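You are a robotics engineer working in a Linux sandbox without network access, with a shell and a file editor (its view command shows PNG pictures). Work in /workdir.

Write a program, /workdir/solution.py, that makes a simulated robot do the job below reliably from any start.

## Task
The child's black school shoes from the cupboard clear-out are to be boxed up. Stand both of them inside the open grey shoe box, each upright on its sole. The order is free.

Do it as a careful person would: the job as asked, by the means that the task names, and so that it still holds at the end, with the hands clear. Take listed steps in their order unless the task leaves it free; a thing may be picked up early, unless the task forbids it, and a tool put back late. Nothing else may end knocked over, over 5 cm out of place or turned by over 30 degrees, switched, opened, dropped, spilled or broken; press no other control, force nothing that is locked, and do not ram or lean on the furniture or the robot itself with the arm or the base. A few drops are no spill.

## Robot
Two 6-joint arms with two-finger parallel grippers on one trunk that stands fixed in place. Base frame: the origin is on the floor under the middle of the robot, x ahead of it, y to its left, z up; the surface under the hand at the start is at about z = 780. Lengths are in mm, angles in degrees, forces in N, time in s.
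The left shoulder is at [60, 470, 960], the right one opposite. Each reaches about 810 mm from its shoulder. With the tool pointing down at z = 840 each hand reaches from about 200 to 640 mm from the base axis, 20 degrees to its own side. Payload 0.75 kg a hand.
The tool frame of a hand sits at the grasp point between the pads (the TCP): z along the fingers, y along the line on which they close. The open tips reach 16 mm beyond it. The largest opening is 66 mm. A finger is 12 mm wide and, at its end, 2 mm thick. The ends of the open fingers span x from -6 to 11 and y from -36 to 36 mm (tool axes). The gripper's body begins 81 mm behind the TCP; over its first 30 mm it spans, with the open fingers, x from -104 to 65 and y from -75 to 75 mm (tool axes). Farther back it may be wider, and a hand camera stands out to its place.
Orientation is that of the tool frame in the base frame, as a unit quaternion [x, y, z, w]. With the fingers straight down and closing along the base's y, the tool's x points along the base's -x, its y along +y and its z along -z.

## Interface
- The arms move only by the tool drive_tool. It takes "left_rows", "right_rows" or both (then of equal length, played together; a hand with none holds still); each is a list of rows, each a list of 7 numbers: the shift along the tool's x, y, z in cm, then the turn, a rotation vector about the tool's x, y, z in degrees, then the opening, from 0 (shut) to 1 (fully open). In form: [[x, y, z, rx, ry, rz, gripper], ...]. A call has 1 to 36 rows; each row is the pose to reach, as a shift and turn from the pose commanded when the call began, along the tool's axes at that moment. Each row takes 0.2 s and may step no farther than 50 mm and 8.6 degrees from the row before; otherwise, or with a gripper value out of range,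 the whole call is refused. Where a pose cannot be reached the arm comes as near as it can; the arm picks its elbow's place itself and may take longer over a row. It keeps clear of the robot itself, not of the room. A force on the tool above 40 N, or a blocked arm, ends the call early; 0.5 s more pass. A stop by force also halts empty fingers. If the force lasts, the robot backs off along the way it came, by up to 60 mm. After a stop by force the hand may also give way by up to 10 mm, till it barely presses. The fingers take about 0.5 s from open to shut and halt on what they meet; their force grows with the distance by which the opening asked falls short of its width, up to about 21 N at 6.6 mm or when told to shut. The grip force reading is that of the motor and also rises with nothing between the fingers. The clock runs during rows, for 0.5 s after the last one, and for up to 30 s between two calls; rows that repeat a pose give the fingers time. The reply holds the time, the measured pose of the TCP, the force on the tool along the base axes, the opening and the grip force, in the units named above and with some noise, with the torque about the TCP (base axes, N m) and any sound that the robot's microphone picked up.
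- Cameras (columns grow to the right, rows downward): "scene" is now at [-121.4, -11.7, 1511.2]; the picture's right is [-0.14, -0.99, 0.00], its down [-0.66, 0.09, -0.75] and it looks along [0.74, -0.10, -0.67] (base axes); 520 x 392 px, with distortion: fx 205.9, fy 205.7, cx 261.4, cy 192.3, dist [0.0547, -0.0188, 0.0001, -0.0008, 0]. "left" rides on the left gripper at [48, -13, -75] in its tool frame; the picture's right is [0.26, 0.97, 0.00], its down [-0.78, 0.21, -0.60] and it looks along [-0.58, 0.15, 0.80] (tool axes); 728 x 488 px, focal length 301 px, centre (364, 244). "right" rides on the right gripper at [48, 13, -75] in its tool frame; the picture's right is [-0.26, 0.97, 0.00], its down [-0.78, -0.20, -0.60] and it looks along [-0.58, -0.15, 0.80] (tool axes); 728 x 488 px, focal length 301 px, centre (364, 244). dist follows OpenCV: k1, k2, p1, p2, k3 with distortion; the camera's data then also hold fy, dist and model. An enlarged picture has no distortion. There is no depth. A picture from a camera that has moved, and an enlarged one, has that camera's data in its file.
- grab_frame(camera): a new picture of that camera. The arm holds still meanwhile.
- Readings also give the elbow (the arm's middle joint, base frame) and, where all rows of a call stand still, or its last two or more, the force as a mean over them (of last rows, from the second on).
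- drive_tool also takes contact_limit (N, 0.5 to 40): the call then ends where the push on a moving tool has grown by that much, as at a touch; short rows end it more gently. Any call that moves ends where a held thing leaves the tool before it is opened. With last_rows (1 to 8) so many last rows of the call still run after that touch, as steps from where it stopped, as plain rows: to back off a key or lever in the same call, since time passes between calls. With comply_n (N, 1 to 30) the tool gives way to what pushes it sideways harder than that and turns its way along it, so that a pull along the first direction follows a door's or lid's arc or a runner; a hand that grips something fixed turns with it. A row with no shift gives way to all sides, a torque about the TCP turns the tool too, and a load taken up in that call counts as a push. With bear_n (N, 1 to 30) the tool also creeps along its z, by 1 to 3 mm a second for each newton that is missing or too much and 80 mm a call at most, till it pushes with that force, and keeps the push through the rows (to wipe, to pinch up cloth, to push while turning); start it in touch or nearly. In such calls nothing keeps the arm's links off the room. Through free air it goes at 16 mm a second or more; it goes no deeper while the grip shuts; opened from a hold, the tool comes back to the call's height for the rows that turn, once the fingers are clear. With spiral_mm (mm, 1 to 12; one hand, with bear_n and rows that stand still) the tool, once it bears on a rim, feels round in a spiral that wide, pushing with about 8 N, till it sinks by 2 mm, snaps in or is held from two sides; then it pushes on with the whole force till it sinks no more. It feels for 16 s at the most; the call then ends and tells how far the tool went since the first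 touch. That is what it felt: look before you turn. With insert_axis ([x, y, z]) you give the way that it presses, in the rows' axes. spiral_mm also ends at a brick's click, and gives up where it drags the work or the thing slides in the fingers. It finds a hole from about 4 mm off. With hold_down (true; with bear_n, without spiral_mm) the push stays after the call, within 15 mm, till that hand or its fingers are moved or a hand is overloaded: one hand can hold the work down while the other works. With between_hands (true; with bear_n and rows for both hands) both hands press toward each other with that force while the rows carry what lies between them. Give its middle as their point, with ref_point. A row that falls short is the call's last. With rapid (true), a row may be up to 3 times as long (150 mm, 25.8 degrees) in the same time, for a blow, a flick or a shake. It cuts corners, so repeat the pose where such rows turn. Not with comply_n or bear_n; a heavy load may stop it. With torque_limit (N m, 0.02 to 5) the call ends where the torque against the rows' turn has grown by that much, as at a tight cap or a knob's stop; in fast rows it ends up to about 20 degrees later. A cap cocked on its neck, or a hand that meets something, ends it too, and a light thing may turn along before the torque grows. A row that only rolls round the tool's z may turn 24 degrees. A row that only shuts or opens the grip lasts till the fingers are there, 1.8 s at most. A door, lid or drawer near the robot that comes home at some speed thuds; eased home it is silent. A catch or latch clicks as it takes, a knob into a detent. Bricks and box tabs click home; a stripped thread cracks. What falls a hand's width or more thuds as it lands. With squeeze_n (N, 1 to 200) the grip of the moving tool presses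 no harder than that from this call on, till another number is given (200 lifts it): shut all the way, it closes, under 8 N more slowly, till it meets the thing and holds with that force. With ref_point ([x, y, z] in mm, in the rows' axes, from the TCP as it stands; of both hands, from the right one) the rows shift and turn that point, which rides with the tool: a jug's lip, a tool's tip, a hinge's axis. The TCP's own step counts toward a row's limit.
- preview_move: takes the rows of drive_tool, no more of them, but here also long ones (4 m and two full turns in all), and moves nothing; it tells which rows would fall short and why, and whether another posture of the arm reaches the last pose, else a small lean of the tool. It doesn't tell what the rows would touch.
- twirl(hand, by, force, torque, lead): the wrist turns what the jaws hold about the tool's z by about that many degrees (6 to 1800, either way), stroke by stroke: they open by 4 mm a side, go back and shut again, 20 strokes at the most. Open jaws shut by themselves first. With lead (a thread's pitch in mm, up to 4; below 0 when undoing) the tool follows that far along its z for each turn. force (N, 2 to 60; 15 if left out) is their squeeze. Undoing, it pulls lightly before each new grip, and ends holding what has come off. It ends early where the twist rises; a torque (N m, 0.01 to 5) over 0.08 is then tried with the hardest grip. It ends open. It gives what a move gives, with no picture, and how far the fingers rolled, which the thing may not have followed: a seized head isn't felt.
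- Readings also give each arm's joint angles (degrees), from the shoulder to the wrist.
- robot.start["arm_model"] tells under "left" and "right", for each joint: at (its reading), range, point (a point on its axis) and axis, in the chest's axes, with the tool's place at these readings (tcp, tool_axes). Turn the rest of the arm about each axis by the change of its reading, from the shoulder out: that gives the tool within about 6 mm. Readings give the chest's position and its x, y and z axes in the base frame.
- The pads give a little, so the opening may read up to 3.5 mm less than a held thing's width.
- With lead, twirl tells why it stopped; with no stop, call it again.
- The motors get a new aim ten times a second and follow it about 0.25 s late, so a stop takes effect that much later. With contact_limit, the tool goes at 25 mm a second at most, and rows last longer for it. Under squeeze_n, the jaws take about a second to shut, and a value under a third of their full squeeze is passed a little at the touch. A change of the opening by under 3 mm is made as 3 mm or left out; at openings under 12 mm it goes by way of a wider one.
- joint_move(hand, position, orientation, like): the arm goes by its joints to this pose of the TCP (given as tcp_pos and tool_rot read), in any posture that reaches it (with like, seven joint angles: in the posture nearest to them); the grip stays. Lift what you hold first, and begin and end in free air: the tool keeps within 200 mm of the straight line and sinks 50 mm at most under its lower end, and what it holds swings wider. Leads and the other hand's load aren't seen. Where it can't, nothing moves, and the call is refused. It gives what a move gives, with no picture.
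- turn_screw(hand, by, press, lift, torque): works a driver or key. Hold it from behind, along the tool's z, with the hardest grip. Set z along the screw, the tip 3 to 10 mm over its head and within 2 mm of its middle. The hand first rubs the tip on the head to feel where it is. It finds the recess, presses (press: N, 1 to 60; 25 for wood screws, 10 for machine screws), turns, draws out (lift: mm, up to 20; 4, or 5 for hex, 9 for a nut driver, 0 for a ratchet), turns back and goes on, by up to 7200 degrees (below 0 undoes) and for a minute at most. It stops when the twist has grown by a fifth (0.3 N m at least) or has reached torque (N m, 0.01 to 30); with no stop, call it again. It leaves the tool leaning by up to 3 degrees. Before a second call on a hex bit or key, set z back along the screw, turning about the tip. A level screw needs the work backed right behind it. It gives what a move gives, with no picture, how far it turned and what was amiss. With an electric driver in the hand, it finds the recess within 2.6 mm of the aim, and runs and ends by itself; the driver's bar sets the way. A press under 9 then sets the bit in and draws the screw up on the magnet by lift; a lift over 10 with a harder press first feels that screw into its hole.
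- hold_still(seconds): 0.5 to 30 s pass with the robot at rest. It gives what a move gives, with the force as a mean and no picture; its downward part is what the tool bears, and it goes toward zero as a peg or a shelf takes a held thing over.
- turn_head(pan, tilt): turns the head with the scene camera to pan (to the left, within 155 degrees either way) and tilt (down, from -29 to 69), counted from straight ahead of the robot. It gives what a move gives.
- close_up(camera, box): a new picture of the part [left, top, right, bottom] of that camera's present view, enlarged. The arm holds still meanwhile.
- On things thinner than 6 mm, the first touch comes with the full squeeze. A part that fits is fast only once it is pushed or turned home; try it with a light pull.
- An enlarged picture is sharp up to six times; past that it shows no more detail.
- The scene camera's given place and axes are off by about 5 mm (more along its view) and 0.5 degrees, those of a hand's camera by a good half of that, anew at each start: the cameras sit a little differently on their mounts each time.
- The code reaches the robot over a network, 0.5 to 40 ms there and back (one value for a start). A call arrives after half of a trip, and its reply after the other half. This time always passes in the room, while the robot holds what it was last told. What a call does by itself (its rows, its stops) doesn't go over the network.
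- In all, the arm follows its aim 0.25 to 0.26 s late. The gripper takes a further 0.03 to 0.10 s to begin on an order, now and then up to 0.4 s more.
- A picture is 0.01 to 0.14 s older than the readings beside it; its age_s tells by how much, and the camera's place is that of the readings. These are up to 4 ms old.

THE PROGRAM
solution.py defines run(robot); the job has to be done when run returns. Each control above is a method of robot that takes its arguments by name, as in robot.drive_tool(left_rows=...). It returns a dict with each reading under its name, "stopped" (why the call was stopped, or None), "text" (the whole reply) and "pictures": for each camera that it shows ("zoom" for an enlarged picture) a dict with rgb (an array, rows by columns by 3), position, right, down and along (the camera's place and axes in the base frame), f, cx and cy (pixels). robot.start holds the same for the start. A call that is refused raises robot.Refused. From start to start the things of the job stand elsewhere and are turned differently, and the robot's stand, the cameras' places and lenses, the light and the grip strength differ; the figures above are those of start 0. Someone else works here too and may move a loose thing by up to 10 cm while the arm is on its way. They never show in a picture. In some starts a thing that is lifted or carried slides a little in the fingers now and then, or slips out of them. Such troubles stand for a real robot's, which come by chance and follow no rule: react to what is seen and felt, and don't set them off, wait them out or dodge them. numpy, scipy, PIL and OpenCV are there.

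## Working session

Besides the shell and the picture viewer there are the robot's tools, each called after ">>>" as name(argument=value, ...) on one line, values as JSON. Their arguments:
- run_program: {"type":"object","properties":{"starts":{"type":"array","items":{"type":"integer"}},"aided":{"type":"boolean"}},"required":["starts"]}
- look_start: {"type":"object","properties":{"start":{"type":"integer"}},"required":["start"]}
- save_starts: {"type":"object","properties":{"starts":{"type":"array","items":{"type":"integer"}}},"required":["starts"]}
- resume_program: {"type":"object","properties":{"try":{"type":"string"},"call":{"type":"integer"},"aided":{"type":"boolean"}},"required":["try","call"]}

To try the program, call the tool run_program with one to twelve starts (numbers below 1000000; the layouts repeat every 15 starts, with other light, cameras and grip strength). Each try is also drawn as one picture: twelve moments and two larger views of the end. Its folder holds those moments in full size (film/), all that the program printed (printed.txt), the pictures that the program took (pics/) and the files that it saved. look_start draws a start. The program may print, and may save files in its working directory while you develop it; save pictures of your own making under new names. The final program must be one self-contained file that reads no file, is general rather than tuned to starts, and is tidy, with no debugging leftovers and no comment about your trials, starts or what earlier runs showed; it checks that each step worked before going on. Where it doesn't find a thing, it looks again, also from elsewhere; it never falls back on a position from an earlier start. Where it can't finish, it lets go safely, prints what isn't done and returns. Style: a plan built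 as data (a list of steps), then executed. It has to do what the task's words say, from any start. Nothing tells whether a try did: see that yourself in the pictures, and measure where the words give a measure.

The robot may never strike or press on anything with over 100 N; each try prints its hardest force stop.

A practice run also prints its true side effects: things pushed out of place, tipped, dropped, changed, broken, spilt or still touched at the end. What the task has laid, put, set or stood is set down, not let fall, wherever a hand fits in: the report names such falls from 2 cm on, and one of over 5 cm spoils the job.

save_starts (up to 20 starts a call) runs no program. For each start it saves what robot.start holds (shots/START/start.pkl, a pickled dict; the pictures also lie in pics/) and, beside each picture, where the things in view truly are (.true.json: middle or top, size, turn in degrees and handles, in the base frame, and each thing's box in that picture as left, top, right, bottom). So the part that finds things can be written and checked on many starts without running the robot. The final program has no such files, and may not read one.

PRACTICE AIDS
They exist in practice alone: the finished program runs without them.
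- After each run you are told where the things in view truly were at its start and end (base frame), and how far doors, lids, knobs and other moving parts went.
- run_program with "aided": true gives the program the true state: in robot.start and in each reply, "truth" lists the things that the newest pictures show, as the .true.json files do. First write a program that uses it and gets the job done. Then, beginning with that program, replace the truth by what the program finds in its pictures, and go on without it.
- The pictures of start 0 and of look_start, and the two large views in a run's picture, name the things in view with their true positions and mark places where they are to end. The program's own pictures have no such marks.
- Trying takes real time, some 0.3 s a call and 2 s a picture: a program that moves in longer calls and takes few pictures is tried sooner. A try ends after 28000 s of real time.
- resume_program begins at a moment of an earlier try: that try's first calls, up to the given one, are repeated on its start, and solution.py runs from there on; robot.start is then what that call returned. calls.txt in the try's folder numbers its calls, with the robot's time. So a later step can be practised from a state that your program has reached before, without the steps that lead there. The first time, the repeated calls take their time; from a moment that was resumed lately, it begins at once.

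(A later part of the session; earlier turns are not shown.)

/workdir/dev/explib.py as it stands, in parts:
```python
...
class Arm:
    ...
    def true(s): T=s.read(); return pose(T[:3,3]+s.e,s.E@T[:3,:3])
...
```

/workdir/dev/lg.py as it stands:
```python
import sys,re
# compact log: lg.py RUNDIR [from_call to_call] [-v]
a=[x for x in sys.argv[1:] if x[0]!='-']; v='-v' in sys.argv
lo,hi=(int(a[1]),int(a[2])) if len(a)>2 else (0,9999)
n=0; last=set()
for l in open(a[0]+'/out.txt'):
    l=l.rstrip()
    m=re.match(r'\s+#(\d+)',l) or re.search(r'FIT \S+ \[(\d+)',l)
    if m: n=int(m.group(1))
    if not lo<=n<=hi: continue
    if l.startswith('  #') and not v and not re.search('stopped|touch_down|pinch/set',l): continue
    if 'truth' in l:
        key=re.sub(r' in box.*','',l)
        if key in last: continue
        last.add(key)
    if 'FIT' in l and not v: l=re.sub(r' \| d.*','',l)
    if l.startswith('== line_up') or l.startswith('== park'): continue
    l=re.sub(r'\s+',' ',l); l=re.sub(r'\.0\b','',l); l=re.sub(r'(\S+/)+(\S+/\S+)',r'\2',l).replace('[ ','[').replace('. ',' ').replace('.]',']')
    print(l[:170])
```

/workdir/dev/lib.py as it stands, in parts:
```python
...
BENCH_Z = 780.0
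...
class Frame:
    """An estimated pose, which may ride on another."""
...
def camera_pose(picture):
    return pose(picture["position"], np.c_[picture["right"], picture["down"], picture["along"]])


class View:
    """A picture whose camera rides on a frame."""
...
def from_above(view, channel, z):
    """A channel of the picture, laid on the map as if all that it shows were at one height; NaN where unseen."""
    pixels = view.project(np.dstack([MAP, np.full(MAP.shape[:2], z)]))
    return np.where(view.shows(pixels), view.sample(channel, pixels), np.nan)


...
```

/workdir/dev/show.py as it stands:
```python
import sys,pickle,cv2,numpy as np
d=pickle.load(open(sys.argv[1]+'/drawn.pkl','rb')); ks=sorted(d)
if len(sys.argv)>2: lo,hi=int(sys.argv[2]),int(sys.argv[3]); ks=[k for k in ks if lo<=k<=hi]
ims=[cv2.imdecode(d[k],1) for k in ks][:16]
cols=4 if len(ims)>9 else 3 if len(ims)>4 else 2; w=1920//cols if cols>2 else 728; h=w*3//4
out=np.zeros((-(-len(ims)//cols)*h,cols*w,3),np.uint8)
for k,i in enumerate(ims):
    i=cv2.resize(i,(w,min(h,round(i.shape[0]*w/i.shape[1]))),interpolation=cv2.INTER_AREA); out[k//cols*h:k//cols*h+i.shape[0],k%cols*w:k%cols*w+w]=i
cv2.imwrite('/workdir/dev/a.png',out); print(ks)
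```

```bash
cd /workdir/dev; for s in 25 27; do echo "--- $s"; grep -E "^==|truth|SETBACK|left the tool" ../runs/014_start$s/out.txt | grep -v line_up | awk '!seen[$0]++' | sed 's/  */ /g' | cut -c1-140 | head -50; done
```

```text
--- 25
== plan
 truth [438.0, 248.0, 815.0] 34.0 0 [780.0, 850.0] in box [0. 0.] 0 []
 truth [401.0, -415.0, 815.0] 122.0 0 [780.0, 850.0] in box [0. 0.] 0 []
== reach right -1 [-45. -23.5 43. ] yaw -178.0 tilt 0.0
 truth [438.0, 248.0, 815.0] 34.0 0 [780.0, 850.0] in box [-363.8 73.4] 123 ([371.0, -117.0], -89.0)
 truth [401.0, -415.0, 815.0] 122.0 0 [780.0, 850.0] in box [298.5 24.8] -149 ([371.0, -117.0], -89.0)
== pinch right -1 [-45. -23.5 43. ] yaw -178.0 tilt 0.0
 truth [396.0, -419.0, 815.0] 125.0 0 [780.0, 850.0] in box [302.4 19.7] -146 ([371.0, -117.0], -89.0)
== lift right -1 
 truth [397.0, -420.0, 1018.0] 125.0 3 [980.0, 1055.0] in box [303.4 20.7] -146 ([371.0, -117.0], -89.0)
== carry right -1 [39.5 40.8 4. ] yaw -7.7 tilt 0.0
 truth [407.0, -164.0, 1040.0] -98.0 7 [992.0, 1087.0] in box [47.6 35.2] -9 ([371.0, -117.0], -89.0)
== lower right -1 [39.5 40.8 4. ] yaw -7.7 tilt 0.0
 truth [409.0, -154.0, 957.0] -95.0 4 [914.0, 1000.0] in box [37.7 37.3] -6 ([371.0, -117.0], -89.0)
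 truth [410.0, -156.0, 928.0] -96.0 5 [884.0, 972.0] in box [39.7 38.3] -7 ([371.0, -117.0], -89.0)
 truth [407.0, -156.0, 862.0] -100.0 12 [806.0, 919.0] in box [39.6 35.3] -11 ([371.0, -117.0], -89.0)
 truth [438.0, 248.0, 815.0] 34.0 0 [780.0, 850.0] in box [-363.8 72.4] 123 ([372.0, -117.0], -89.0)
 truth [412.0, -153.0, 820.0] -96.0 2 [783.0, 857.0] in box [36.7 39.4] -7 ([372.0, -117.0], -89.0)
== release right -1 [39.5 40.8 4. ] yaw -7.7 tilt 0.0
 truth [414.0, -153.0, 819.0] -96.0 0 [784.0, 854.0] in box [36.7 41.4] -7 ([372.0, -117.0], -89.0)
== park right 
== reach left 1 [-45. -26.5 43. ] yaw 177.0 tilt 0.0
== pinch left 1 [-45. -26.5 43. ] yaw 177.0 tilt 0.0
 truth [433.0, 251.0, 815.0] 36.0 0 [780.0, 850.0] in box [-366.9 67.4] 125 ([372.0, -117.0], -89.0)
== lift left 1 
 #71 t=75.2 lift/rise/move/drive left 9 [407. 199.5 928.1] F [-2.4, 1.7, -1.7] w 0.0 25.9 stopped in row 6 (left hand): the held thing left 
!!!! SETBACK the shoe slipped out of the fingers
 truth [415.0, 249.0, 815.0] 39.0 0 [780.0, 850.0] in box [-365.2 49.4] 128 ([372.0, -117.0], -89.0)
== recover
 truth [415.0, 249.0, 815.0] 39.0 0 [780.0, 850.0] in box [0. 0.] 0 []
 truth [414.0, -153.0, 819.0] -96.0 0 [784.0, 854.0] in box [0. 0.] 0 []
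 truth [411.0, 252.0, 815.0] 41.0 0 [780.0, 850.0] in box [-368.3 45.4] 130 ([372.0, -117.0], -89.0)
 #96 t=101.1 lift/rise/move/drive left 9 [389.6 198.7 930.9] F [-0.5, 0.7, -0.1] w 0.0 26.0 stopped in row 6 (left hand): the held thing lef
 truth [393.0, 244.0, 815.0] 43.0 0 [780.0, 850.0] in box [-360.6 27.3] 132 ([372.0, -117.0], -89.0)
 truth [393.0, 244.0, 815.0] 43.0 0 [780.0, 850.0] in box [0. 0.] 0 []
 truth [386.0, 248.0, 815.0] 46.0 0 [780.0, 851.0] in box [-364.7 20.4] 135 ([372.0, -117.0], -89.0)
 truth [385.0, 248.0, 1017.0] 47.0 4 [974.0, 1059.0] in box [-364.7 19.4] 136 ([372.0, -117.0], -89.0)
== carry left 1 [-41.2 -26.2 4. ] yaw -17.8 tilt 0.0
 truth [336.0, -72.0, 1043.0] -107.0 11 [997.0, 1089.0] in box [-45.6 -35.2] -18 ([372.0, -117.0], -89.0)
== lower left 1 [-41.2 -26.2 4. ] yaw -17.8 tilt 0.0
 truth [341.0, -72.0, 963.0] -106.0 4 [921.0, 1005.0] in box [-45.5 -30.2] -17 ([372.0, -117.0], -89.0)
 truth [341.0, -75.0, 933.0] -106.0 5 [889.0, 976.0] in box [-42.5 -30.3] -17 ([372.0, -117.0], -89.0)
 truth [343.0, -75.0, 868.0] -106.0 4 [826.0, 910.0] in box [-42.5 -28.3] -17 ([372.0, -117.0], -89.0)
 truth [343.0, -74.0, 824.0] -108.0 5 [780.0, 869.0] in box [-43.5 -28.2] -19 ([372.0, -117.0], -89.0)
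== release left 1 [-41.2 -25.2 4. ] yaw -19.3 tilt 0.0
 truth [346.0, -72.0, 819.0] -108.0 0 [784.0, 854.0] in box [-45.4 -25.2] -19 ([372.0, -117.0], -89.0)
== park left 
 truth [346.0, -72.0, 819.0] -108.0 0 [784.0, 854.0] in box [0. 0.] 0 []
--- 27
== plan
 truth [336.0, 286.0, 815.0] -15.0 0 [780.0, 850.0] in box [0. 0.] 0 []
 truth [280.0, -410.0, 815.0] -84.0 0 [780.0, 850.0] in box [0. 0.] 0 []
== reach left 1 [-45. -26.5 43. ] yaw 177.0 tilt 0.0
 truth [336.0, 286.0, 815.0] -15.0 0 [780.0, 850.0] in box [374.6 40.4] -108 ([396.0, -86.0], 93.0)
 truth [280.0, -410.0, 815.0] -84.0 0 [780.0, 850.0] in box [-317.5 132.8] -177 ([396.0, -86.0], 93.0)
== pinch left 1 [-45. -26.5 43. ] yaw 177.0 tilt 0.0
 truth [335.0, 289.0, 815.0] -12.0 0 [780.0, 850.0] in box [377.7 41.3] -105 ([396.0, -86.0], 93.0)
== lift left 1 
 #26 t=30.0 lift/rise/move/drive left 9 [279.4 269.4 984.6] F [-0.4, 0.9, 1.2] w 0.0 25.6 stopped in row 8 (left hand): the held thing left 
!!!! SETBACK the shoe slipped out of the fingers
 truth [283.0, 287.0, 815.0] -16.0 0 [780.0, 850.0] in box [378.4 93.3] -109 ([396.0, -86.0], 93.0)
== recover
 truth [283.0, 287.0, 815.0] -16.0 0 [780.0, 850.0] in box [0. 0.] 0 []
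 truth [282.0, 291.0, 815.0] -13.0 0 [780.0, 850.0] in box [382.4 94.1] -106 ([396.0, -86.0], 93.0)
 truth [287.0, 294.0, 1017.0] -10.0 6 [972.0, 1063.0] in box [385.2 89. ] -103 ([396.0, -86.0], 93.0)
== carry left 1 [-41.2 -27.2 4. ] yaw -16.3 tilt 0.0
 truth [353.0, -47.0, 1024.0] -102.0 10 [972.0, 1076.0] in box [41.2 40.9] 165 ([396.0, -86.0], 93.0)
== lower left 1 [-41.2 -27.2 4. ] yaw -16.3 tilt 0.0
 truth [353.0, -46.0, 1024.0] -101.0 10 [972.0, 1076.0] in box [42.2 40.8] 166 ([396.0, -86.0], 93.0)
 truth [362.0, -51.0, 965.0] -104.0 11 [910.0, 1020.0] in box [36.7 32.1] 163 ([396.0, -86.0], 93.0)
 truth [362.0, -49.0, 925.0] -104.0 12 [868.0, 983.0] in box [38.7 32. ] 163 ([396.0, -86.0], 93.0)
 truth [363.0, -51.0, 874.0] -104.0 9 [822.0, 927.0] in box [36.7 31.1] 163 ([396.0, -86.0], 93.0)
 truth [363.0, -49.0, 823.0] -104.0 5 [783.0, 862.0] in box [41.7 30.9] 163 ([396.0, -89.0], 93.0)
 truth [280.0, -410.0, 815.0] -84.0 0 [780.0, 850.0] in box [-314.5 132.6] -177 ([396.0, -89.0], 93.0)
== release left 1 [-41.2 -27.2 4. ] yaw -16.3 tilt 0.0
 truth [366.0, -49.0, 819.0] -104.0 0 [784.0, 854.0] in box [41.5 27.9] 163 ([396.0, -89.0], 93.0)
== park left 
== reach right -1 [-45. -23.5 43. ] yaw 2.0 tilt 0.0
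== pinch right -1 [-45. -23.5 43. ] yaw 2.0 tilt 0.0
 truth [283.0, -409.0, 815.0] -83.0 1 [780.0, 851.0] in box [-313.6 129.6] -176 ([396.0, -89.0], 93.0)
== lift right -1 
 truth [281.0, -397.0, 975.0] -83.0 37 [882.0, 1069.0] in box [-301.6 131. ] -176 ([396.0, -89.0], 93.0)
== carry right -1 [39.5 40.8 4. ] yaw -7.7 tilt 0.0
 truth [437.0, -103.0, 987.0] -91.0 43 [887.0, 1088.0] in box [-16.1 -40.2] 176 ([396.0, -89.0], 93.0)
== lower right -1 [39.5 40.8 4. ] yaw -7.7 tilt 0.0
 truth [437.0, -103.0, 988.0] -91.0 43 [888.0, 1089.0] in box [-16.1 -40.2] 176 ([396.0, -89.0], 93.0)
 truth [442.0, -138.0, 974.0] -94.0 38 [880.0, 1068.0] in box [-51.3 -43.4] 173 ([396.0, -89.0], 93.0)
 truth [442.0, -144.0, 915.0] -95.0 37 [822.0, 1009.0] in box [-57.3 -43.1] 172 ([396.0, -89.0], 93.0)
 truth [363.0, -69.0, 819.0] -107.0 0 [784.0, 854.0] in box [41.5 27.3] 162 ([391.0, -110.0], 91.0)
 truth [436.0, -120.0, 826.0] -95.0 8 [783.0, 870.0] in box [-10.8 -44.8] 174 ([391.0, -110.0], 91.0)
== release right -1 [39.5 40.8 4. ] yaw -7.7 tilt 0.0
 truth [441.0, -118.0, 819.0] -94.0 0 [784.0, 854.0] in box [ -8.9 -49.9] 175 ([391.0, -110.0], 91.0)
== park right 
 truth [363.0, -69.0, 819.0] -107.0 0 [784.0, 854.0] in box [0. 0.] 0 []
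 truth [441.0, -118.0, 819.0] -94.0 0 [784.0, 854.0] in box [0. 0.] 0 []
```

```bash
cd /workdir/dev; python3 lg.py ../runs/014_start25 10 45 -v | grep -v belief | cut -c1-160 | head -60
```

```text
 FIT find_shoes/identify_shoe [10] Shoe -1 0.91 [0.91] [397.1 -405.9 780 ] yaw 121.9 tilt 0 | d 0.1s
 FIT find_shoes/add [10] Shoe -1 0.91 [0.91] [397.1 -405.9 780 ] yaw 121.9 tilt 0 | d [-0 -0 -0 0 0 0] 0.1s
 truth [438, 248, 815] 34 0 [780, 850] in box [0 0] 0 []
 truth [401, -415, 815] 122 0 [780, 850] in box [0 0] 0 []
== reach right -1 [-45 -23.5 43 ] yaw -178 tilt 0
 #11 t=12.2 move/drive right 10 [440.8 -431.7 948.2] F [4, -0.5, 5.8] w 33 0.1
 FIT reach/sight_shoe [12] Shoe -1 0.98 [0.98] [397.9 -407.8 780 ] yaw 120.7 tilt 0 | d [-1.8 4.3 0.7 -1.9 1.5 0.8] [0.8 -1.9 -0 0 -0 -1.2] 0.1s
 #13 t=13.4 move/drive right 3 [443.5 -436.6 929.7] F [4.4, 1.2, 7] w 33 0
 #14 t=14.5 move/drive right 3 [442.7 -439.3 911.9] F [3.2, -0.4, 6.9] w 33 0
 #15 t=15.7 move/drive right 3 [443.9 -439.2 892.7] F [4.1, 0.9, 5.8] w 33 0.1
 #16 t=16.8 move/drive right 3 [443.1 -439.4 875.7] F [3.2, -0.6, 7.1] w 33 0
 #17 t=17.5 move/drive right 1 [442.9 -439.5 871.3] F [4, -1.1, 5.4] w 33 0.2
 FIT reach/sight_shoe [18] Shoe -1 0.95 [0.95] [398.5 -408.7 780 ] yaw 120.2 tilt 0 | d [-1.4 2 -1.2 -0.9 -0.5 0.3] [0.6 -0.9 0 0 0 -0.5] 0.0s
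== pinch right -1 [-45 -23.5 43 ] yaw -178 tilt 0
 #19 t=18.7 move/drive right 3 [443.8 -440.1 855.2] F [3.5, 0.5, 5.2] w 33 0.1
 #20 t=20 move/drive right 3 [446.2 -442 836.2] F [1.5, 1.6, 4.5] w 33 0
 #21 t=20.9 move/drive right 2 [444.4 -442.2 823.4] F [5.6, -0.1, 6.4] w 33 0.2
 #22 t=22.2 set_fingers/drive right 3 [443.9 -442 822.3] F [-0.3, 1.2, 6] w 3.6 33.2
 FIT pinch [23] Shoe -1 0.81 [0.81] [393.6 -411.8 780.1] yaw 121.2 tilt 1.5 | d [-4.9 -3.1 0.1 1.3 0.8 1 ] 0.1s
 truth [396, -419, 815] 125 0 [780, 850] in box [302.4 19.7] -146 ([371, -117], -89)
== lift right -1
 #24 t=24.7 move/drive right 9 [445.2 -441.1 1023.4] F [-0.6, 0.3, -10.9] w 3.5 32.9
 FIT sight_load/sight_box [26] Box 0.84 [0.84] [366.9 -108.1 780 ] yaw -88.5 tilt 0 | d [0.6 0.3 0 0 -0 0 ] 0.1s
 FIT lift/sight_load [25, 26] Shoe -1 0.72 [0.81, 0.66] [395.1 -412.8 982.3] yaw 125.6 tilt 3 | d [3.5 3.2 0.3 -2 -0.2 4.4] [3 2.3 -1 -0.2 0.1 1.7] 1.2s
 truth [397, -420, 1018] 125 3 [980, 1055] in box [303.4 20.7] -146 ([371, -117], -89)
== carry right -1 [39.5 40.8 4 ] yaw -7.7 tilt 0
 #27 t=30.6 move/drive right 20 [383.9 -111.9 1047.1] F [-15.6, -17.1, -12.5] w 3.5 32.7
 truth [407, -164, 1040] -98 7 [992, 1087] in box [47.6 35.2] -9 ([371, -117], -89)
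== lower right -1 [39.5 40.8 4 ] yaw -7.7 tilt 0
 FIT sight_load/sight_box [29] Box 0.89 [0.89] [366.6 -108.2 780 ] yaw -88.4 tilt 0 | d [-0.2 -0.1 0 -0 -0 0.1] 0.1s
 FIT sight_goal/sight_load [28, 29] Shoe -1 0.93 [0.93, 0.94] [409.3 -154.1 1004.3] yaw -98.2 tilt 6.7 | d [1.5 -6.4 2.2 4.7 -1.7 -1.3] [1.3 -6.3 2.7 0.4 -1.1 -
 FIT line_up/sight_goal [28, 29] Box 0.85 [0.54, 0.89, 0.92, 0.94] [366.7 -108.2 780 ] yaw -88.4 tilt 0 | d [-0.3 -0.1 0.5 0.3 0 0.1] [-0.3 -0 0.4 0.1 0.1 0.1] 
 #30 t=32.3 move/drive right 3 [384.8 -100.2 1028.7] F [-17.5, -18, -13.1] w 3.5 33.3
 #31 t=33.4 move/drive right 3 [385.6 -100.7 1007.7] F [7.9, 10, 4.9] w 3.5 32.9
 #32 t=34.5 move/drive right 3 [384.5 -102.7 979.6] F [15.5, 18, 2.2] w 3.5 33.1
 #33 t=35.5 move/drive right 2 [384.7 -102.8 965.5] F [17.2, 19.6, 1.3] w 3.5 33.3
 FIT sight_load/sight_box [35] Box 0.96 [0.96] [366.7 -108.3 780 ] yaw -88.4 tilt 0 | d [0 -0.1 0 -0 -0 0 ] 0.1s
 FIT sight_goal/sight_load [34, 35] Shoe -1 0.9 [0.89, 0.92] [407.4 -143.8 922.2] yaw -95.8 tilt 4.5 | d [-1.9 1.2 0.2 0 -0.4 0.6] [-1.6 1.4 -0.3 -0.3 -0.2 0.2]
 FIT line_up/sight_goal [34, 35] Box 0.91 [0.48, 0.96, 0.89, 0.92] [366.7 -108.3 780 ] yaw -88.4 tilt 0 | d [-0.6 -0.1 0.7 0.3 -0 0.4] [-0.4 -0 0.5 0.1 0 0.2] [
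 truth [409, -154, 957] -95 4 [914, 1000] in box [37.7 37.3] -6 ([371, -117], -89)
 #36 t=37 move/drive right 3 [386.1 -103 952.4] F [12.7, 15.2, 1.1] w 3.5 33.1
 #37 t=38.1 move/drive right 3 [386.9 -104 945.8] F [8, 9.3, 2.9] w 3.5 33.4
 #38 t=39 move/drive right 2 [386.6 -105.8 942.3] F [-11, -10.2, -4.5] w 3.5 32.6
 #39 t=39.8 move/drive right 1 [386.2 -105.6 937.3] F [-11.7, -14.3, -5.8] w 3.5 33
 FIT sight_load/sight_box [41] Box 0.96 [0.96] [366.5 -108.4 780 ] yaw -88.4 tilt 0 | d [-0.2 -0 0 -0 -0 0 ] 0.1s
 FIT sight_goal/sight_load [40, 41] Shoe -1 0.86 [0.89, 0.84] [408.9 -145.5 892.1] yaw -96.2 tilt 5 | d [0.9 0.6 -1.8 0 0.2 0.1] [0.4 0.6 -0.9 0.5 -0.1 0.6] 0.2
 FIT line_up/sight_goal [40, 41] Box 0.95 [0.7, 0.97, 0.89, 0.49] [366.5 -108.4 780 ] yaw -88.4 tilt 0 | d [0.6 -1.1 2.6 -3.2 0.1 2.1] [-0.6 -1.9 4.1 -1.5 -0.1 
 truth [410, -156, 928] -96 5 [884, 972] in box [39.7 38.3] -7 ([371, -117], -89)
 #42 t=41.6 move/drive right 3 [387.4 -100.9 920.8] F [5.6, 7.2, 3.4] w 3.5 33
 #43 t=42.7 move/drive right 3 [386.2 -103.8 905.5] F [2.1, 5, 5] w 3.5 32.6
 #44 t=43.8 move/drive right 3 [387.4 -105.1 887.9] F [3.8, 3.9, 5.4] w 3.5 32.5
 #45 t=44.7 move/drive right 2 [387.5 -105.3 877.7] F [4.1, 2.7, 4.3] w 3.5 32.6
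```

```bash
cd /workdir/dev; python3 lg.py ../runs/014_start27 88 132 -v | cut -c1-170 | head -70; python3 show.py ../runs/014_start27 100 132
```

```text
 FIT reach/sight_shoe [88] Shoe -1 0.98 [0.98] [274.5 -410.5 780 ] yaw -86.2 tilt 0 | d [-2.7 0.4 -0.3 -1.1 -2 1.1] [1.2 -0.2 0 0 0 -1.4] 0.1s
 #89 t=99.6 move/drive right 3 [251.9 -366.7 930.2] F [1.1, 0.9, 5.9] w 33 0
 #90 t=100.8 move/drive right 3 [250.1 -367.7 911.8] F [0.3, 1.1, 6.8] w 33 0
 #91 t=101.9 move/drive right 3 [252 -367.6 894.6] F [0.5, 1.3, 7.3] w 33 0.1
 #92 t=103 move/drive right 3 [252 -366.7 876.6] F [2.4, -1.1, 7.1] w 33 0.2
 #93 t=103.8 move/drive right 1 [251.2 -366.8 873.1] F [2.2, -0.5, 7.1] w 33 0
 FIT reach/sight_shoe [94] Shoe -1 0.95 [0.95] [274.6 -410.5 780 ] yaw -86.6 tilt 0 | d [-0.3 0 -1.1 0.2 0.2 0.3] [0.1 -0 0 -0 -0 -0.3] 0.0s
 belief -1 [274.6 -410.5 780 ] yaw -86.6 tilt 0 in box [316.3 -127.6 0 ] yaw 1.2 tilt 0
 truth [366, -49, 819] -104 0 [784, 854] in box [41.5 27.9] 163 ([396, -89], 93)
 truth [280, -410, 815] -84 0 [780, 850] in box [-314.5 132.6] -177 ([396, -89], 93)
== pinch right -1 [-45 -23.5 43 ] yaw 2 tilt 0
 #95 t=105.1 move/drive right 3 [249.2 -367.4 854.9] F [-1.8, 1.8, 5.4] w 33 0
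 #96 t=106.2 move/drive right 3 [252.8 -366.3 837 ] F [0.9, 2.5, 7.3] w 33 0.1
 #97 t=107.1 move/drive right 2 [251.8 -367.7 823.7] F [0.7, 2.6, 7.2] w 33 0.1
 #98 t=108.5 set_fingers/drive right 3 [251.1 -368.3 822.7] F [1.8, 2.2, 8.6] w 3.8 33
 FIT pinch [99] Shoe -1 0.83 [0.83] [275.6 -410.4 780.9] yaw -87.3 tilt 0.6 | d [1.1 0.1 0.9 -0.5 -0.2 -0.7] 0.1s
 belief -1 [275.6 -410.4 780.9] yaw -87.3 tilt 0.6 in box [316.2 -126.5 0.9] yaw 0.4 tilt 0.6
 truth [283, -409, 815] -83 1 [780, 851] in box [-313.6 129.6] -176 ([396, -89], 93)
== lift right -1
 #100 t=111 move/drive right 9 [249.9 -370.5 1030.8] F [1.8, 1.5, -10.6] w 4.2 33
 FIT sight_load/sight_box [102] Box 0.67 [0.67] [390.3 -88.8 780 ] yaw -87.7 tilt 0 | d [0.7 0.5 -0 0 0 0 ] 0.1s
 FIT lift/sight_load [101, 102] Shoe -1 0.88 [0.85, 0.89] [277 -378.3 947.4] yaw -86 tilt 37.4 | d [-0.8 0.4 -25.7 38 -3.6 1.2] [-0.7 1.3 -5.4 1.5 -0.4 0.9] 0.2s
 belief -1 [277 -378.3 947.4] yaw -86 tilt 37.4 in box [284.7 -124.7 167.4] yaw 1.7 tilt 37.4
 truth [281, -397, 975] -83 37 [882, 1069] in box [-301.6 131 ] -176 ([396, -89], 93)
== carry right -1 [39.5 40.8 4 ] yaw -7.7 tilt 0
 #103 t=114.3 move/drive right 11 [409.8 -79.6 1043.6] F [-16.8, -20.2, -12.2] w 4.2 33.3
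 belief -1 [440.4 -88.8 962 ] yaw -96 tilt 41.9 in box [2 50.2 182 ] yaw -8.2 tilt 41.9
 truth [437, -103, 987] -91 43 [887, 1088] in box [-16.1 -40.2] 176 ([396, -89], 93)
== lower right -1 [39.5 40.8 4 ] yaw -7.7 tilt 0
 FIT sight_load/sight_box [105] Box 0.85 [0.85] [389.9 -89 780 ] yaw -87.6 tilt 0 | d [-0.3 -0.2 0 -0 0 0.1] 0.1s
 FIT sight_goal/sight_load [104, 105] Shoe -1 0.83 [0.71, 0.86] [442.8 -83.1 959.3] yaw -96.5 tilt 42.4 | d [2.3 5.6 -2.5 0.6 0 -0.6] [2 3.8 -1.2 0 -0.1 -0.2] 0.1s
 FIT line_up/sight_goal [104, 105] Box 0.79 [0.48, 0.84, 0.74, 0.85, 0.76, 0.86] [390 -89 780] yaw -87.7 tilt 0 | d [-3.5 -3.1 5.2 -0.4 0.7 -1 ] [-2.6 0 2.4 0.3 -0.2 0.3]
 belief -1 [440.4 -82.7 961.8] yaw -96.2 tilt 42.7 in box [-4.3 50.6 181.8] yaw -8.5 tilt 42.7
 FIT sight_load/sight_box [107] Box 0.85 [0.85] [389.9 -89.1 780 ] yaw -87.6 tilt 0 | d [-0.2 -0 0 -0 0 0.1] 0.1s
 FIT sight_goal/sight_load [106, 107] Shoe -1 0.83 [0.76, 0.85] [443.1 -82.7 960.2] yaw -96.5 tilt 42.4 | d [2.5 -0.1 -2.7 -0.3 0.1 -0.3] [2.5 -0.3 -2.8 -0.2 -0.1 -0.3] 0
 FIT line_up/sight_goal [106, 107] Box 0.79 [0.51, 0.84, 0.68, 0.84, 0.73, 0.86] [390 -89.1 780 ] yaw -87.7 tilt 0 | d [-2.3 -0.6 2.6 0.3 0.1 0.2] [-1.9 -0 1.7 0.3 -0.2 0
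 belief -1 [441.4 -82.3 962 ] yaw -96.3 tilt 42.7 in box [-4.6 51.7 182 ] yaw -8.6 tilt 42.7
 truth [437, -103, 988] -91 43 [888, 1089] in box [-16.1 -40.2] 176 ([396, -89], 93)
 #108 t=120.4 move/drive right 6 [418.4 -109.8 1030.4] F [7.3, 8.2, 3.9] w 4.2 33.1
 FIT sight_load/sight_box [110] Box 0.86 [0.86] [389.9 -88.9 780 ] yaw -87.6 tilt 0 | d [-0.1 0.1 0 -0 0 0.1] 0.1s
 FIT sight_goal/sight_load [109, 110] Shoe -1 0.8 [0.7, 0.82] [445.5 -119.3 943.8] yaw -96.8 tilt 38.1 | d [1.5 -1.3 -1.9 0.5 0.2 0.9] [2.4 0.7 -4.6 -0 -1.4 -0.4] 0.9s
 FIT line_up/sight_goal [109, 110] Box 0.8 [0.51, 0.85, 0.61, 0.81, 0.81, 0.86] [390 -88.9 780 ] yaw -87.6 tilt 0 | d [-3 -0.9 4 0.1 1.4 0.3] [-2.6 0 2.3 0.4 -0.4 0.5] [0
 belief -1 [443.4 -118.7 946.2] yaw -96.2 tilt 38.5 in box [32 52.1 166.2] yaw -8.6 tilt 38.5
 truth [442, -138, 974] -94 38 [880, 1068] in box [-51.3 -43.4] 173 ([396, -89], 93)
 #111 t=123.2 move/drive right 3 [418.7 -114.5 1002.3] F [17.5, 17.5, 5.3] w 4.2 33.3
 #112 t=124.3 move/drive right 3 [417.7 -115.8 980.4] F [19.5, 19.3, 3] w 4.2 33.3
 #113 t=125.3 move/drive right 2 [418.9 -114.9 971.5] F [18.6, 18.3, 2.6] w 4.2 33.3
 FIT sight_load/sight_box [115] Box 0.88 [0.88] [389.9 -89 780 ] yaw -87.6 tilt 0 | d [-0.1 -0.1 0 -0 0 0 ] 0.1s
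 FIT sight_goal/sight_load [114, 115] Shoe -1 0.82 [0.73, 0.85] [445.2 -125.6 884.3] yaw -98 tilt 37.5 | d [2.5 -0.1 -2.6 -0.5 0.5 -0.6] [3 0.1 -2.3 -0.7 -0.2 -0.8] 0.1s
 FIT line_up/sight_goal [114, 115] Box 0.84 [0.57, 0.88, 0.7, 0.85, 0.83, 0.86] [389.9 -89 780 ] yaw -87.6 tilt 0 | d [-2.1 -0 3.1 0.6 0.7 1.1] [-2 0.1 2 0.2 -0.1 0.4] [0
 belief -1 [443.4 -125.1 886.4] yaw -97.6 tilt 37.8 in box [38.3 51.9 106.4] yaw -10 tilt 37.8
 truth [442, -144, 915] -95 37 [822, 1009] in box [-57.3 -43.1] 172 ([396, -89], 93)
 #116 t=127.2 move/drive right 3 [418.2 -113.9 955.2] F [17, 14.9, 1.2] w 4.2 32.9
 #117 t=128.3 move/drive right 3 [416.7 -114.3 939.2] F [14.2, 13.1, 0.8] w 4.2 32.5
 #118 t=129.1 move/drive right 1 [416.3 -114 939.2] F [1, 1.4, -2.4] w 4.2 33.4
 #119 t=129.8 move/drive right 1 [416.1 -114.2 939.2] F [-7, -6.8, -2.9] w 4.2 32.7
 #120 t=130.5 move/drive right 1 [416.7 -113.2 935.9] F [-16.6, -15.5, -5.7] w 4.2 33
 #121 t=131.7 move/drive right 3 [419.5 -107.8 923 ] F [-0.5, -0.7, 5.1] w 4.2 33.6
 #122 t=132.6 move/drive right 2 [417.7 -103.8 918.9] F [-3.1, -2.9, 3.7] w 4.5 32.7
 #123 t=133.3 move/drive right 1 [415.1 -106.3 915.4] F [-2.5, -0.9, 3.4] w 4.5 32.6
 #124 t=134.5 move/drive right 3 [414.3 -102.5 895.9] F [-11.8, -12.6, 1.1] w 4.5 33.3
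 #125 t=135.8 move/drive right 4 [415.4 -84.3 875.2] F [-7.8, -10.9, 0.2] w 4.2 33
 #126 t=138.4 move/drive right 9 [414.8 -71.4 852.7] F [-0.3, -0.3, -2.2] w 4.2 33.3 8 stopped in row 9 (right hand): the force on the tool changed by as much as
 #127 t=139.1 move/drive right 1 [415.7 -70.9 854.3] F [-13.8, -13.7, -3.3] w 4.2 33.8
 belief -1 [442.2 -80 769.9] yaw -96.9 tilt 38.7 in box [-6.8 52.7 -10.1] yaw -9.3 tilt 38.7
 truth [363, -69, 819] -107 0 [784, 854] in box [41.5 27.3] 162 ([391, -110], 91)
 truth [436, -120, 826] -95 8 [783, 870] in box [-10.8 -44.8] 174 ([391, -110], 91)
== release right -1 [39.5 40.8 4 ] yaw -7.7 tilt 0
 #128 t=140.5 set_fingers/drive right 3 [417.1 -70.9 855.1] F [-7.1, -8, -0.6] w 18.2 0.1
 #129 t=142.2 move/drive right 6 [420.2 -70 967.9] F [-3.1, -5, -8.3] w 18.2 0
[101, 102, 104, 105, 106, 107, 109, 110, 114, 115, 130, 131]
```

View /workdir/dev/a.png

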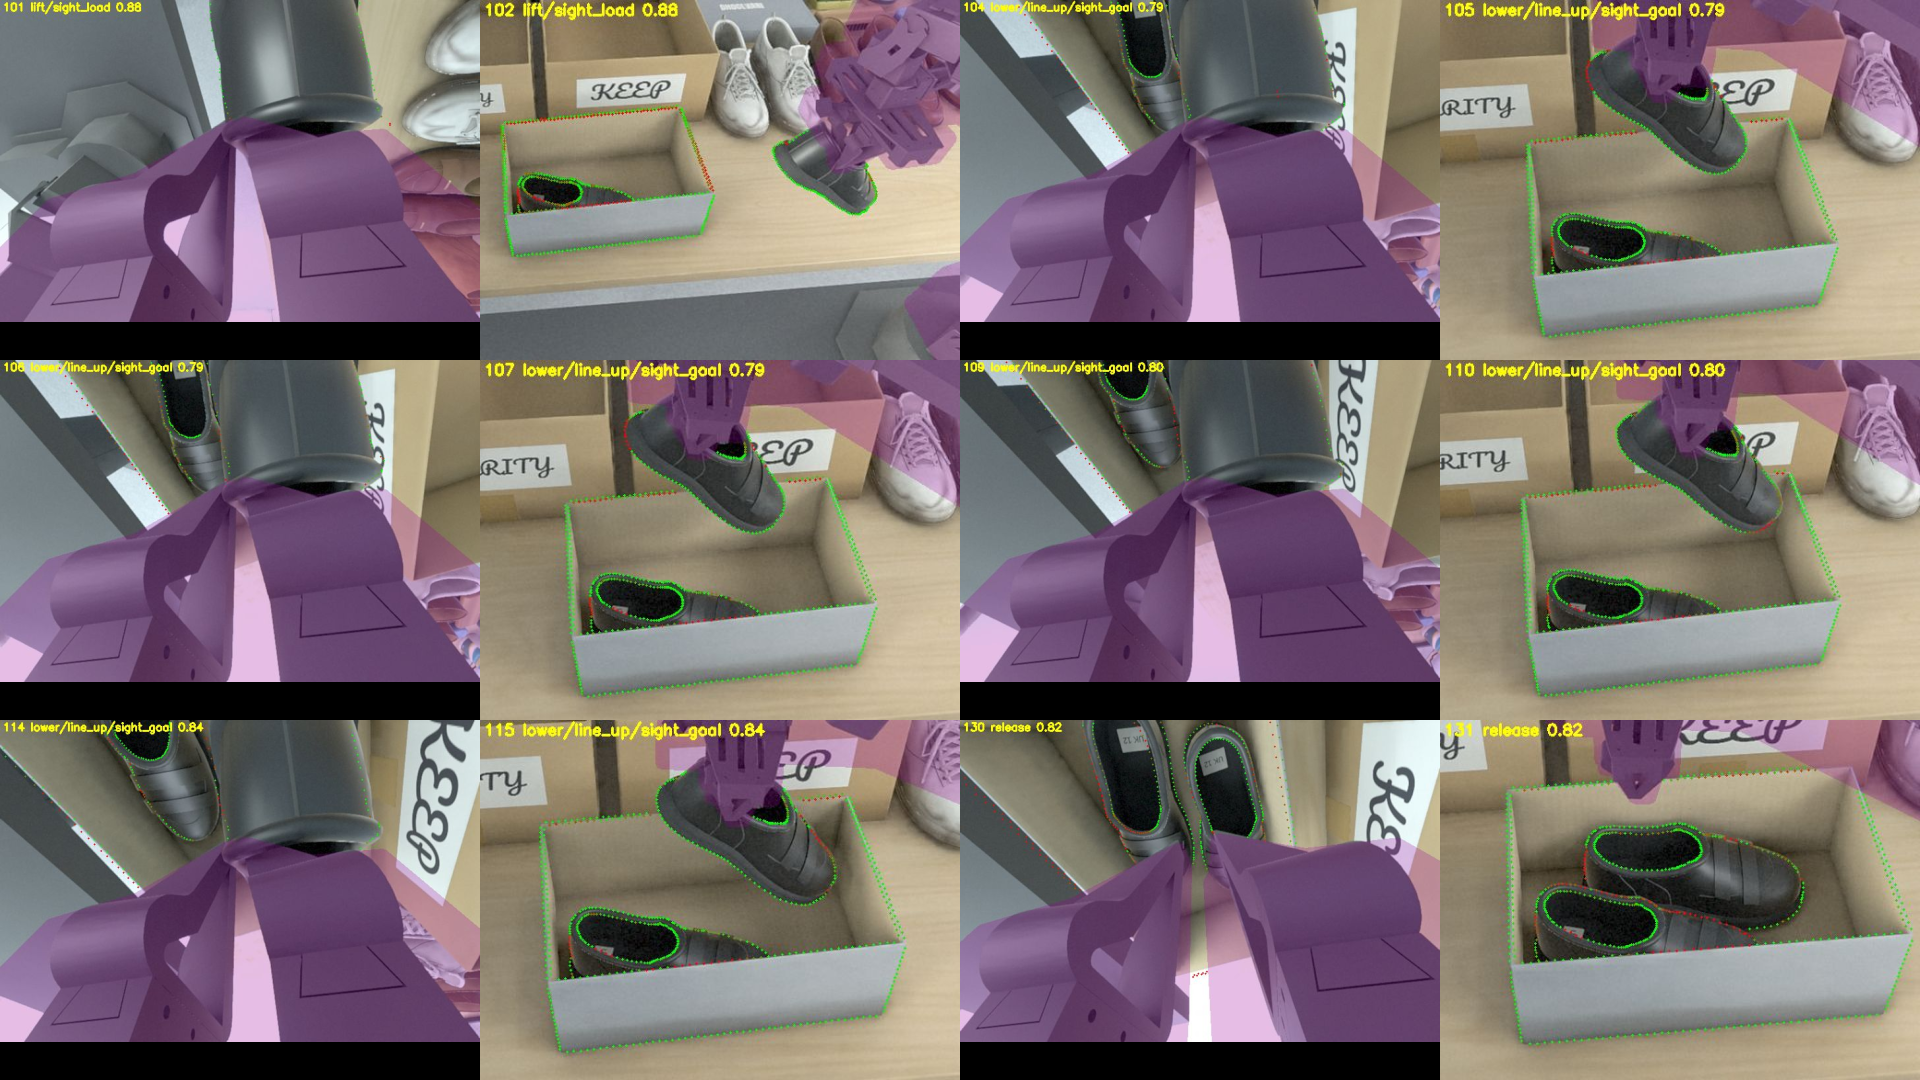

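```bash
cd /workdir; python3 - <<'E'
import json,glob
for s in range(15):
    f=glob.glob(f'shots/{s}/**/*scene*.true.json',recursive=True)[0]
    T=json.load(open(f)); T=T if isinstance(T,list) else T.get('things',T)
    print(s,[(t['name'],t.get('centre'),t.get('size')) for t in T if t['name'] in('keep box','charity box')][:2], [(t['centre'][:2],t['yaw']) for t in T if t['name']=='school shoe'])
E
cd dev; grep -E "== reach|#.*roll_over|reach/.*drive" ../runs/013_start14/out.txt | cut -c1-130 | sed -n 1,200p | awk '/== reach/{print; n=0} /roll_over/{print}' | head -40
```

```text
0 [] [([385.0, 275.0], 169.0), ([350.0, -331.0], 150.0)]
1 [] [([422.0, 288.0], -54.0), ([435.0, -348.0], 90.0)]
2 [('keep box', [790.0, -165.0, 865.0], [310.0, 440.0, 170.0])] [([396.0, 269.0], -115.0), ([341.0, -446.0], -160.0)]
3 [('keep box', [840.0, -165.0, 865.0], [310.0, 440.0, 170.0])] [([534.0, 212.0], 95.0), ([383.0, -509.0], -75.0)]
4 [('keep box', [740.0, -115.0, 865.0], [310.0, 440.0, 170.0])] [([360.0, 220.0], -98.0), ([314.0, -428.0], -137.0)]
5 [] [([381.0, 292.0], -46.0), ([288.0, -400.0], -70.0)]
6 [] [([413.0, 329.0], 178.0), ([387.0, -311.0], 122.0)]
7 [] [([431.0, 262.0], 76.0), ([353.0, -431.0], 97.0)]
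8 [] [([488.0, 313.0], -81.0), ([464.0, -417.0], -111.0)]
9 [] [([345.0, 307.0], -21.0), ([360.0, -391.0], 151.0)]
10 [('keep box', [790.0, -165.0, 865.0], [310.0, 440.0, 170.0])] [([438.0, 248.0], 34.0), ([401.0, -415.0], 122.0)]
11 [('charity box', [790.0, 270.0, 865.0], [310.0, 440.0, 170.0])] [([422.0, 330.0], -44.0), ([333.0, -382.0], 51.0)]
12 [] [([336.0, 286.0], -15.0), ([280.0, -410.0], -84.0)]
13 [] [([438.0, 297.0], -10.0), ([314.0, -415.0], 100.0)]
14 [('keep box', [790.0, -165.0, 865.0], [310.0, 440.0, 170.0])] [([386.0, 205.0], -124.0), ([355.0, -424.0], 64.0)]
== reach left 1 [-17.  -36.7  84.8] yaw 97.0 tilt 96.1
  #17 t=63.3 roll_over/descend/move/drive left 3 [549.1 180.6 876.1] F [16.4, -12.7, 15.6] w 33.1 0.1  
  #18 t=64.5 roll_over/descend/move/drive left 3 [551.8 179.6 875.1] F [10.5, -10.1, 25.2] w 32.8 0.1  
== reach left 1 [-16.5 -36.5  84.9] yaw 97.9 tilt 95.5
  #34 t=79.3 roll_over/descend/move/drive left 3 [550.7 182.3 877.1] F [-11.3, 6.9, 3.9] w 33.1 0.1  
  #35 t=80.4 roll_over/descend/move/drive left 3 [553.6 181.1 875.8] F [-4.7, 1.5, 19.1] w 32.8 0.1  
== reach left 1 [-16.3 -36.4  84.9] yaw 98.1 tilt 95.4
  #52 t=95.8 roll_over/descend/move/drive left 3 [553.2 180.8 875.3] F [15.8, -10.5, 16.4] w 32.8 0.0  
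  #53 t=97.1 roll_over/descend/move/drive left 3 [554.6 180.8 874.3] F [2.4, -2.6, 22.2] w 32.8 0.1  
== reach left 1 [-16.2 -36.3  84.9] yaw 98.3 tilt 95.2
  #70 t=112.5 roll_over/descend/move/drive left 3 [551.4 179.2 876.2] F [12.8, -8.5, 14.8] w 32.8 0.0  
  #71 t=113.7 roll_over/descend/move/drive left 3 [553.1 179.6 874.7] F [13.0, -11.9, 23.1] w 32.8 0.1  
== reach left 1 [-16.1 -36.3  84.9] yaw 98.5 tilt 95.2
  #88 t=129.1 roll_over/descend/move/drive left 3 [550.4 180.2 878.7] F [14.6, -11.9, 15.5] w 33.1 0.0  
  #89 t=130.2 roll_over/descend/move/drive left 3 [552.6 180.2 878.7] F [5.9, -9.9, 24.6] w 33.1 0.0  
== reach left 1 [-16.  -36.2  84.9] yaw 98.6 tilt 94.9
  #106 t=145.6 roll_over/descend/move/drive left 3 [550.7 182.8 878.3] F [13.6, -7.9, 12.4] w 33.1 0.0  
  #107 t=146.7 roll_over/descend/move/drive left 3 [554.3 182.2 876.7] F [11.1, -8.2, 22.7] w 32.8 0.2  
== reach left 1 [-16.  -36.1  84.9] yaw 98.7 tilt 94.8
  #123 t=161.3 roll_over/descend/move/drive left 3 [551.8 182.9 877.5] F [14.2, -8.5, 11.7] w 33.1 0.2  
  #124 t=162.5 roll_over/descend/move/drive left 3 [553.4 182.8 876.3] F [10.8, -8.6, 23.1] w 32.8 0.0  
== reach left 1 [-15.9 -36.1  84.9] yaw 98.7 tilt 94.8
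  #141 t=178.1 roll_over/descend/move/drive left 3 [551.4 182.4 877.4] F [2.1, -2.5, 11.4] w 33.1 0.0  
  #142 t=179.3 roll_over/descend/move/drive left 3 [553.  182.1 876. ] F [12.7, -8.3, 23.6] w 32.8 0.0  
```

```bash
cd /workdir/runs; grep -H -E "left the tool|left $|held thing" */out.txt | sed 's/  */ /g' | cut -c1-150; echo; grep -H "SETBACK" */out.txt | sed 's/.*SETBACK//' | sort | uniq -c; ls -d */ | wc -l
```

```text
009_start14/out.txt: #67 t=81.8 lift/move/drive right 9 [ 358.9 -473.1 1000.5] F [3.9, -0.5, 3.0] w 0.0 25.5 stopped in row 8 (right hand): the held t
009_start14/out.txt:!!!! SETBACK stopped in row 8 (right hand): the held thing left the tool; the commanded pose is now the measured one
009_start3/out.txt: #66 t=81.8 lift/move/drive right 9 [ 349.5 -469.1 1017.7] F [4.2, -0.3, 2.6] w 0.0 25.6 stopped in row 9 (right hand): the held th
009_start3/out.txt:!!!! SETBACK stopped in row 9 (right hand): the held thing left the tool; the commanded pose is now the measured one
009_start9/out.txt: #33 t=43.1 lift/move/drive left 9 [326.7 245.9 994.6] F [1.1, -0.7, 0.3] w 0.0 26.1 stopped in row 8 (left hand): the held thing l
009_start9/out.txt:!!!! SETBACK stopped in row 8 (left hand): the held thing left the tool; the commanded pose is now the measured one
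009_start9/out.txt: #94 t=112.9 lift/move/drive right 9 [ 385.9 -438.4 1030.1] F [1.2, -0.1, 0.7] w 0.0 26.5 stopped in row 9 (right hand): the held t
009_start9/out.txt:!!!! SETBACK stopped in row 9 (right hand): the held thing left the tool; the commanded pose is now the measured one
010_start14/out.txt: #53 t=44.0 insist/move/drive left 10 [ 379.9 294.3 1027.5] F [0.6, -1.1, 0.5] w 0.0 25.8 stopped in row 3 (left hand): the held t
010_start2/out.txt: #30 t=25.5 lift/rise/move/drive right 10 [ 355.5 -420.3 1031. ] F [3.5, 0.0, 3.7] w 0.0 25.1 stopped in row 10 (right hand): the h
010_start2/out.txt: #274 t=265.9 lift/rise/move/drive left 9 [429.6 299.6 912.4] F [0.3, -0.1, -1.1] w 0.0 24.6 stopped in row 5 (left hand): the held
010_start3/out.txt: #37 t=28.6 lift/rise/move/drive right 10 [ 347.3 -491.8 967.3] F [2.6, -0.5, 2.5] w 0.0 26.0 stopped in row 8 (right hand): the he
010_start9/out.txt: #32 t=25.3 lift/rise/move/drive right 10 [ 392.4 -382.7 994.8] F [4.4, 2.4, 1.2] w 0.0 25.8 stopped in row 9 (right hand): the hel
010_start9/out.txt: #59 t=45.2 lift/rise/move/drive left 9 [310.3 293.4 933.2] F [3.2, -1.6, 2.9] w 0.0 26.3 stopped in row 5 (left hand): the held th
010_start9/out.txt: #86 t=66.5 lift/rise/move/drive right 9 [ 405.5 -441.2 1026.6] F [-2.4, -0.4, -1.8] w 0.0 26.1 stopped in row 9 (right hand): the 
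011_start2/out.txt: #24 t=23.8 lift/rise/move/drive right 10 [ 352. -419.6 915.9] F [2.6, 0.1, 2.2] w 0.0 25.7 stopped in row 5 (right hand): the held
011_start3/out.txt: #32 t=28.1 lift/rise/move/drive right 10 [ 348.4 -492.4 995.9] F [0.6, 0.1, 1.4] w 0.0 26.4 stopped in row 9 (right hand): the hel
012_start9/out.txt: #67 t=62.2 lift/rise/move/drive left 9 [311.1 348. 940.1] F [-3.5, 0.9, -1.2] w 0.0 25.9 stopped in row 6 (left hand): the held th
014_start25/out.txt: #71 t=75.2 lift/rise/move/drive left 9 [407. 199.5 928.1] F [-2.4, 1.7, -1.7] w 0.0 25.9 stopped in row 6 (left hand): the held t
014_start25/out.txt: #96 t=101.1 lift/rise/move/drive left 9 [389.6 198.7 930.9] F [-0.5, 0.7, -0.1] w 0.0 26.0 stopped in row 6 (left hand): the held
014_start27/out.txt: #26 t=30.0 lift/rise/move/drive left 9 [279.4 269.4 984.6] F [-0.4, 0.9, 1.2] w 0.0 25.6 stopped in row 8 (left hand): the held t

      1  stopped in row 8 (left hand): the held thing left the tool; the commanded pose is now the measured one
      1  stopped in row 8 (right hand): the held thing left the tool; the commanded pose is now the measured one
      2  stopped in row 9 (right hand): the held thing left the tool; the commanded pose is now the measured one
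      9  the box was not found
      4  the shoe can't be made out in the fingers
      1  the shoe does not stand as it should
      1  the shoe is not in the fingers as it should be
      7  the shoe is not where it should be
     12  the shoe slipped out of the fingers
      1  the way down is not clear (stopped in row 2 (right hand): the force on the tool changed by as much as was asked; the commanded pose now lies on the row's line, as far along as the tool got)
      5  the way down is not clear (stopped in row 3 (right hand): the force on the tool changed by as much as was asked; the commanded pose now lies on the row's line, as far along as the tool got)
      3  the way down is not clear (stopped in row 4 (left hand): the force on the tool changed by as much as was asked; the commanded pose now lies on the row's line, as far along as the tool got)
      2  the way down is not clear (stopped in row 4 (right hand): the force on the tool changed by as much as was asked; the commanded pose now lies on the row's line, as far along as the tool got)
      1  the way down is not clear (stopped in row 5 (left hand): the force on the tool changed by as much as was asked; the commanded pose now lies on the row's line, as far along as the tool got)
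      1  the way down is not clear (stopped in row 5 (right hand): the force on the tool changed by as much as was asked; the commanded pose now lies on the row's line, as far along as the tool got)
      2  the way down is not clear (stopped in row 6 (left hand): the force on the tool changed by as much as was asked; the commanded pose now lies on the row's line, as far along as the tool got)
      1  the way down is not clear (stopped in row 7 (left hand): the force on the tool changed by as much as was asked; the commanded pose now lies on the row's line, as far along as the tool got)
     13  the way down was not free
48
```

```bash
cd /workdir/dev; cat off.py | head -40; cat > t.py <<'E'
import pickle,glob,cv2,numpy as np
from lib import *
from PIL import Image
import json,os
ims=[]
for s in range(20,32):
    d=f'../runs/014_start{s}'
    L=pickle.load(open(d+'/log.pkl','rb'))
    f=sorted(glob.glob(d+'/pics/*zoom.png'))[0]
    n=[i for i,l in enumerate(L) if l[0]=='close_up'][0]
    p=dict(L[n][3]['pictures']['zoom']); p['rgb']=np.array(Image.open(f).convert('RGB'))
    v=View(p,Frame(camera_pose(p)),camera_pose(p))
    r=from_above(v,v.red,BENCH_Z)
    im=np.nan_to_num((r-np.nanmedian(r))*160+150).clip(0,255).astype(np.uint8)[::-1,::-1]
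    ims.append(cv2.resize(im,None,fx=1.5,fy=1.5))
cv2.imwrite('a.png',np.vstack([np.hstack(ims[i:i+3]) for i in range(0,12,3)]))
E
python3 t.py
```

```text
"""offline helpers: rebuild views of a run"""
import pickle, glob, json, sys
from lib import *
import lib
np.set_printoptions(suppress=True, precision=1)
class Run:
    def __init__(s, name):
        s.dir = glob.glob(f'/workdir/runs/{name}')[0]; s.log = pickle.load(open(s.dir + '/log.pkl', 'rb'))
        files = sorted(glob.glob(s.dir + '/pics/*.png'))
        files = [f for f in files if not f.split('/')[-1].startswith('000')]
        s.files = dict(zip([i for i, l in enumerate(s.log) if i and l[3]['pictures']], files))
    def picture(s, n):
        (cam, p), = s.log[n][3]['pictures'].items()
        return {**p, 'rgb': cv2.imread(s.files[n])[:, :, ::-1].copy()}
    def last(s, n, key):
        while key not in s.log[n][3]: n -= 1
        return s.log[n][3][key]
    def tool(s, n, hand):
        return pose(s.last(n, hand + '_tcp_pos'), Rotation.from_quat(s.last(n, hand + '_tool_rot')).as_matrix())
def draw(v, rgb, shapes, others=(), text=''):
    im = np.ascontiguousarray((255 * (rgb[:, :, ::-1] / 255.) ** .6).astype(np.uint8))
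    for sh in shapes:
        f = match_edges(v, sh, [*shapes, *others], 3.0)
        for p, g in zip(v.project(f.points), f.strengths * np.exp(-.5 * (f.offsets / 1.2) ** 2)):
            cv2.circle(im, tuple(np.round(p).astype(int)), 2, (0, int(255 * g), int(255 * (1 - g))), -1)
    cv2.putText(im, text, (4, 16), 0, .55, (0, 255, 255), 2)
    return im
def sheet(ims, cols=3, w=600):
    h = w * 3 // 4; out = np.zeros((-(-len(ims) // cols) * h, cols * w, 3), np.uint8)
    for k, i in enumerate(ims):
        i = cv2.resize(i, (w, min(h, round(i.shape[0] * w / i.shape[1]))), interpolation=cv2.INTER_AREA); out[k // cols * h:k // cols * h + i.shape[0], k % cols * w:k % cols * w + w] = i
    cv2.imwrite('/workdir/dev/a.png', out)
def P(M): return f'{M[:3,3]} rot {turn_of(M)}'
```

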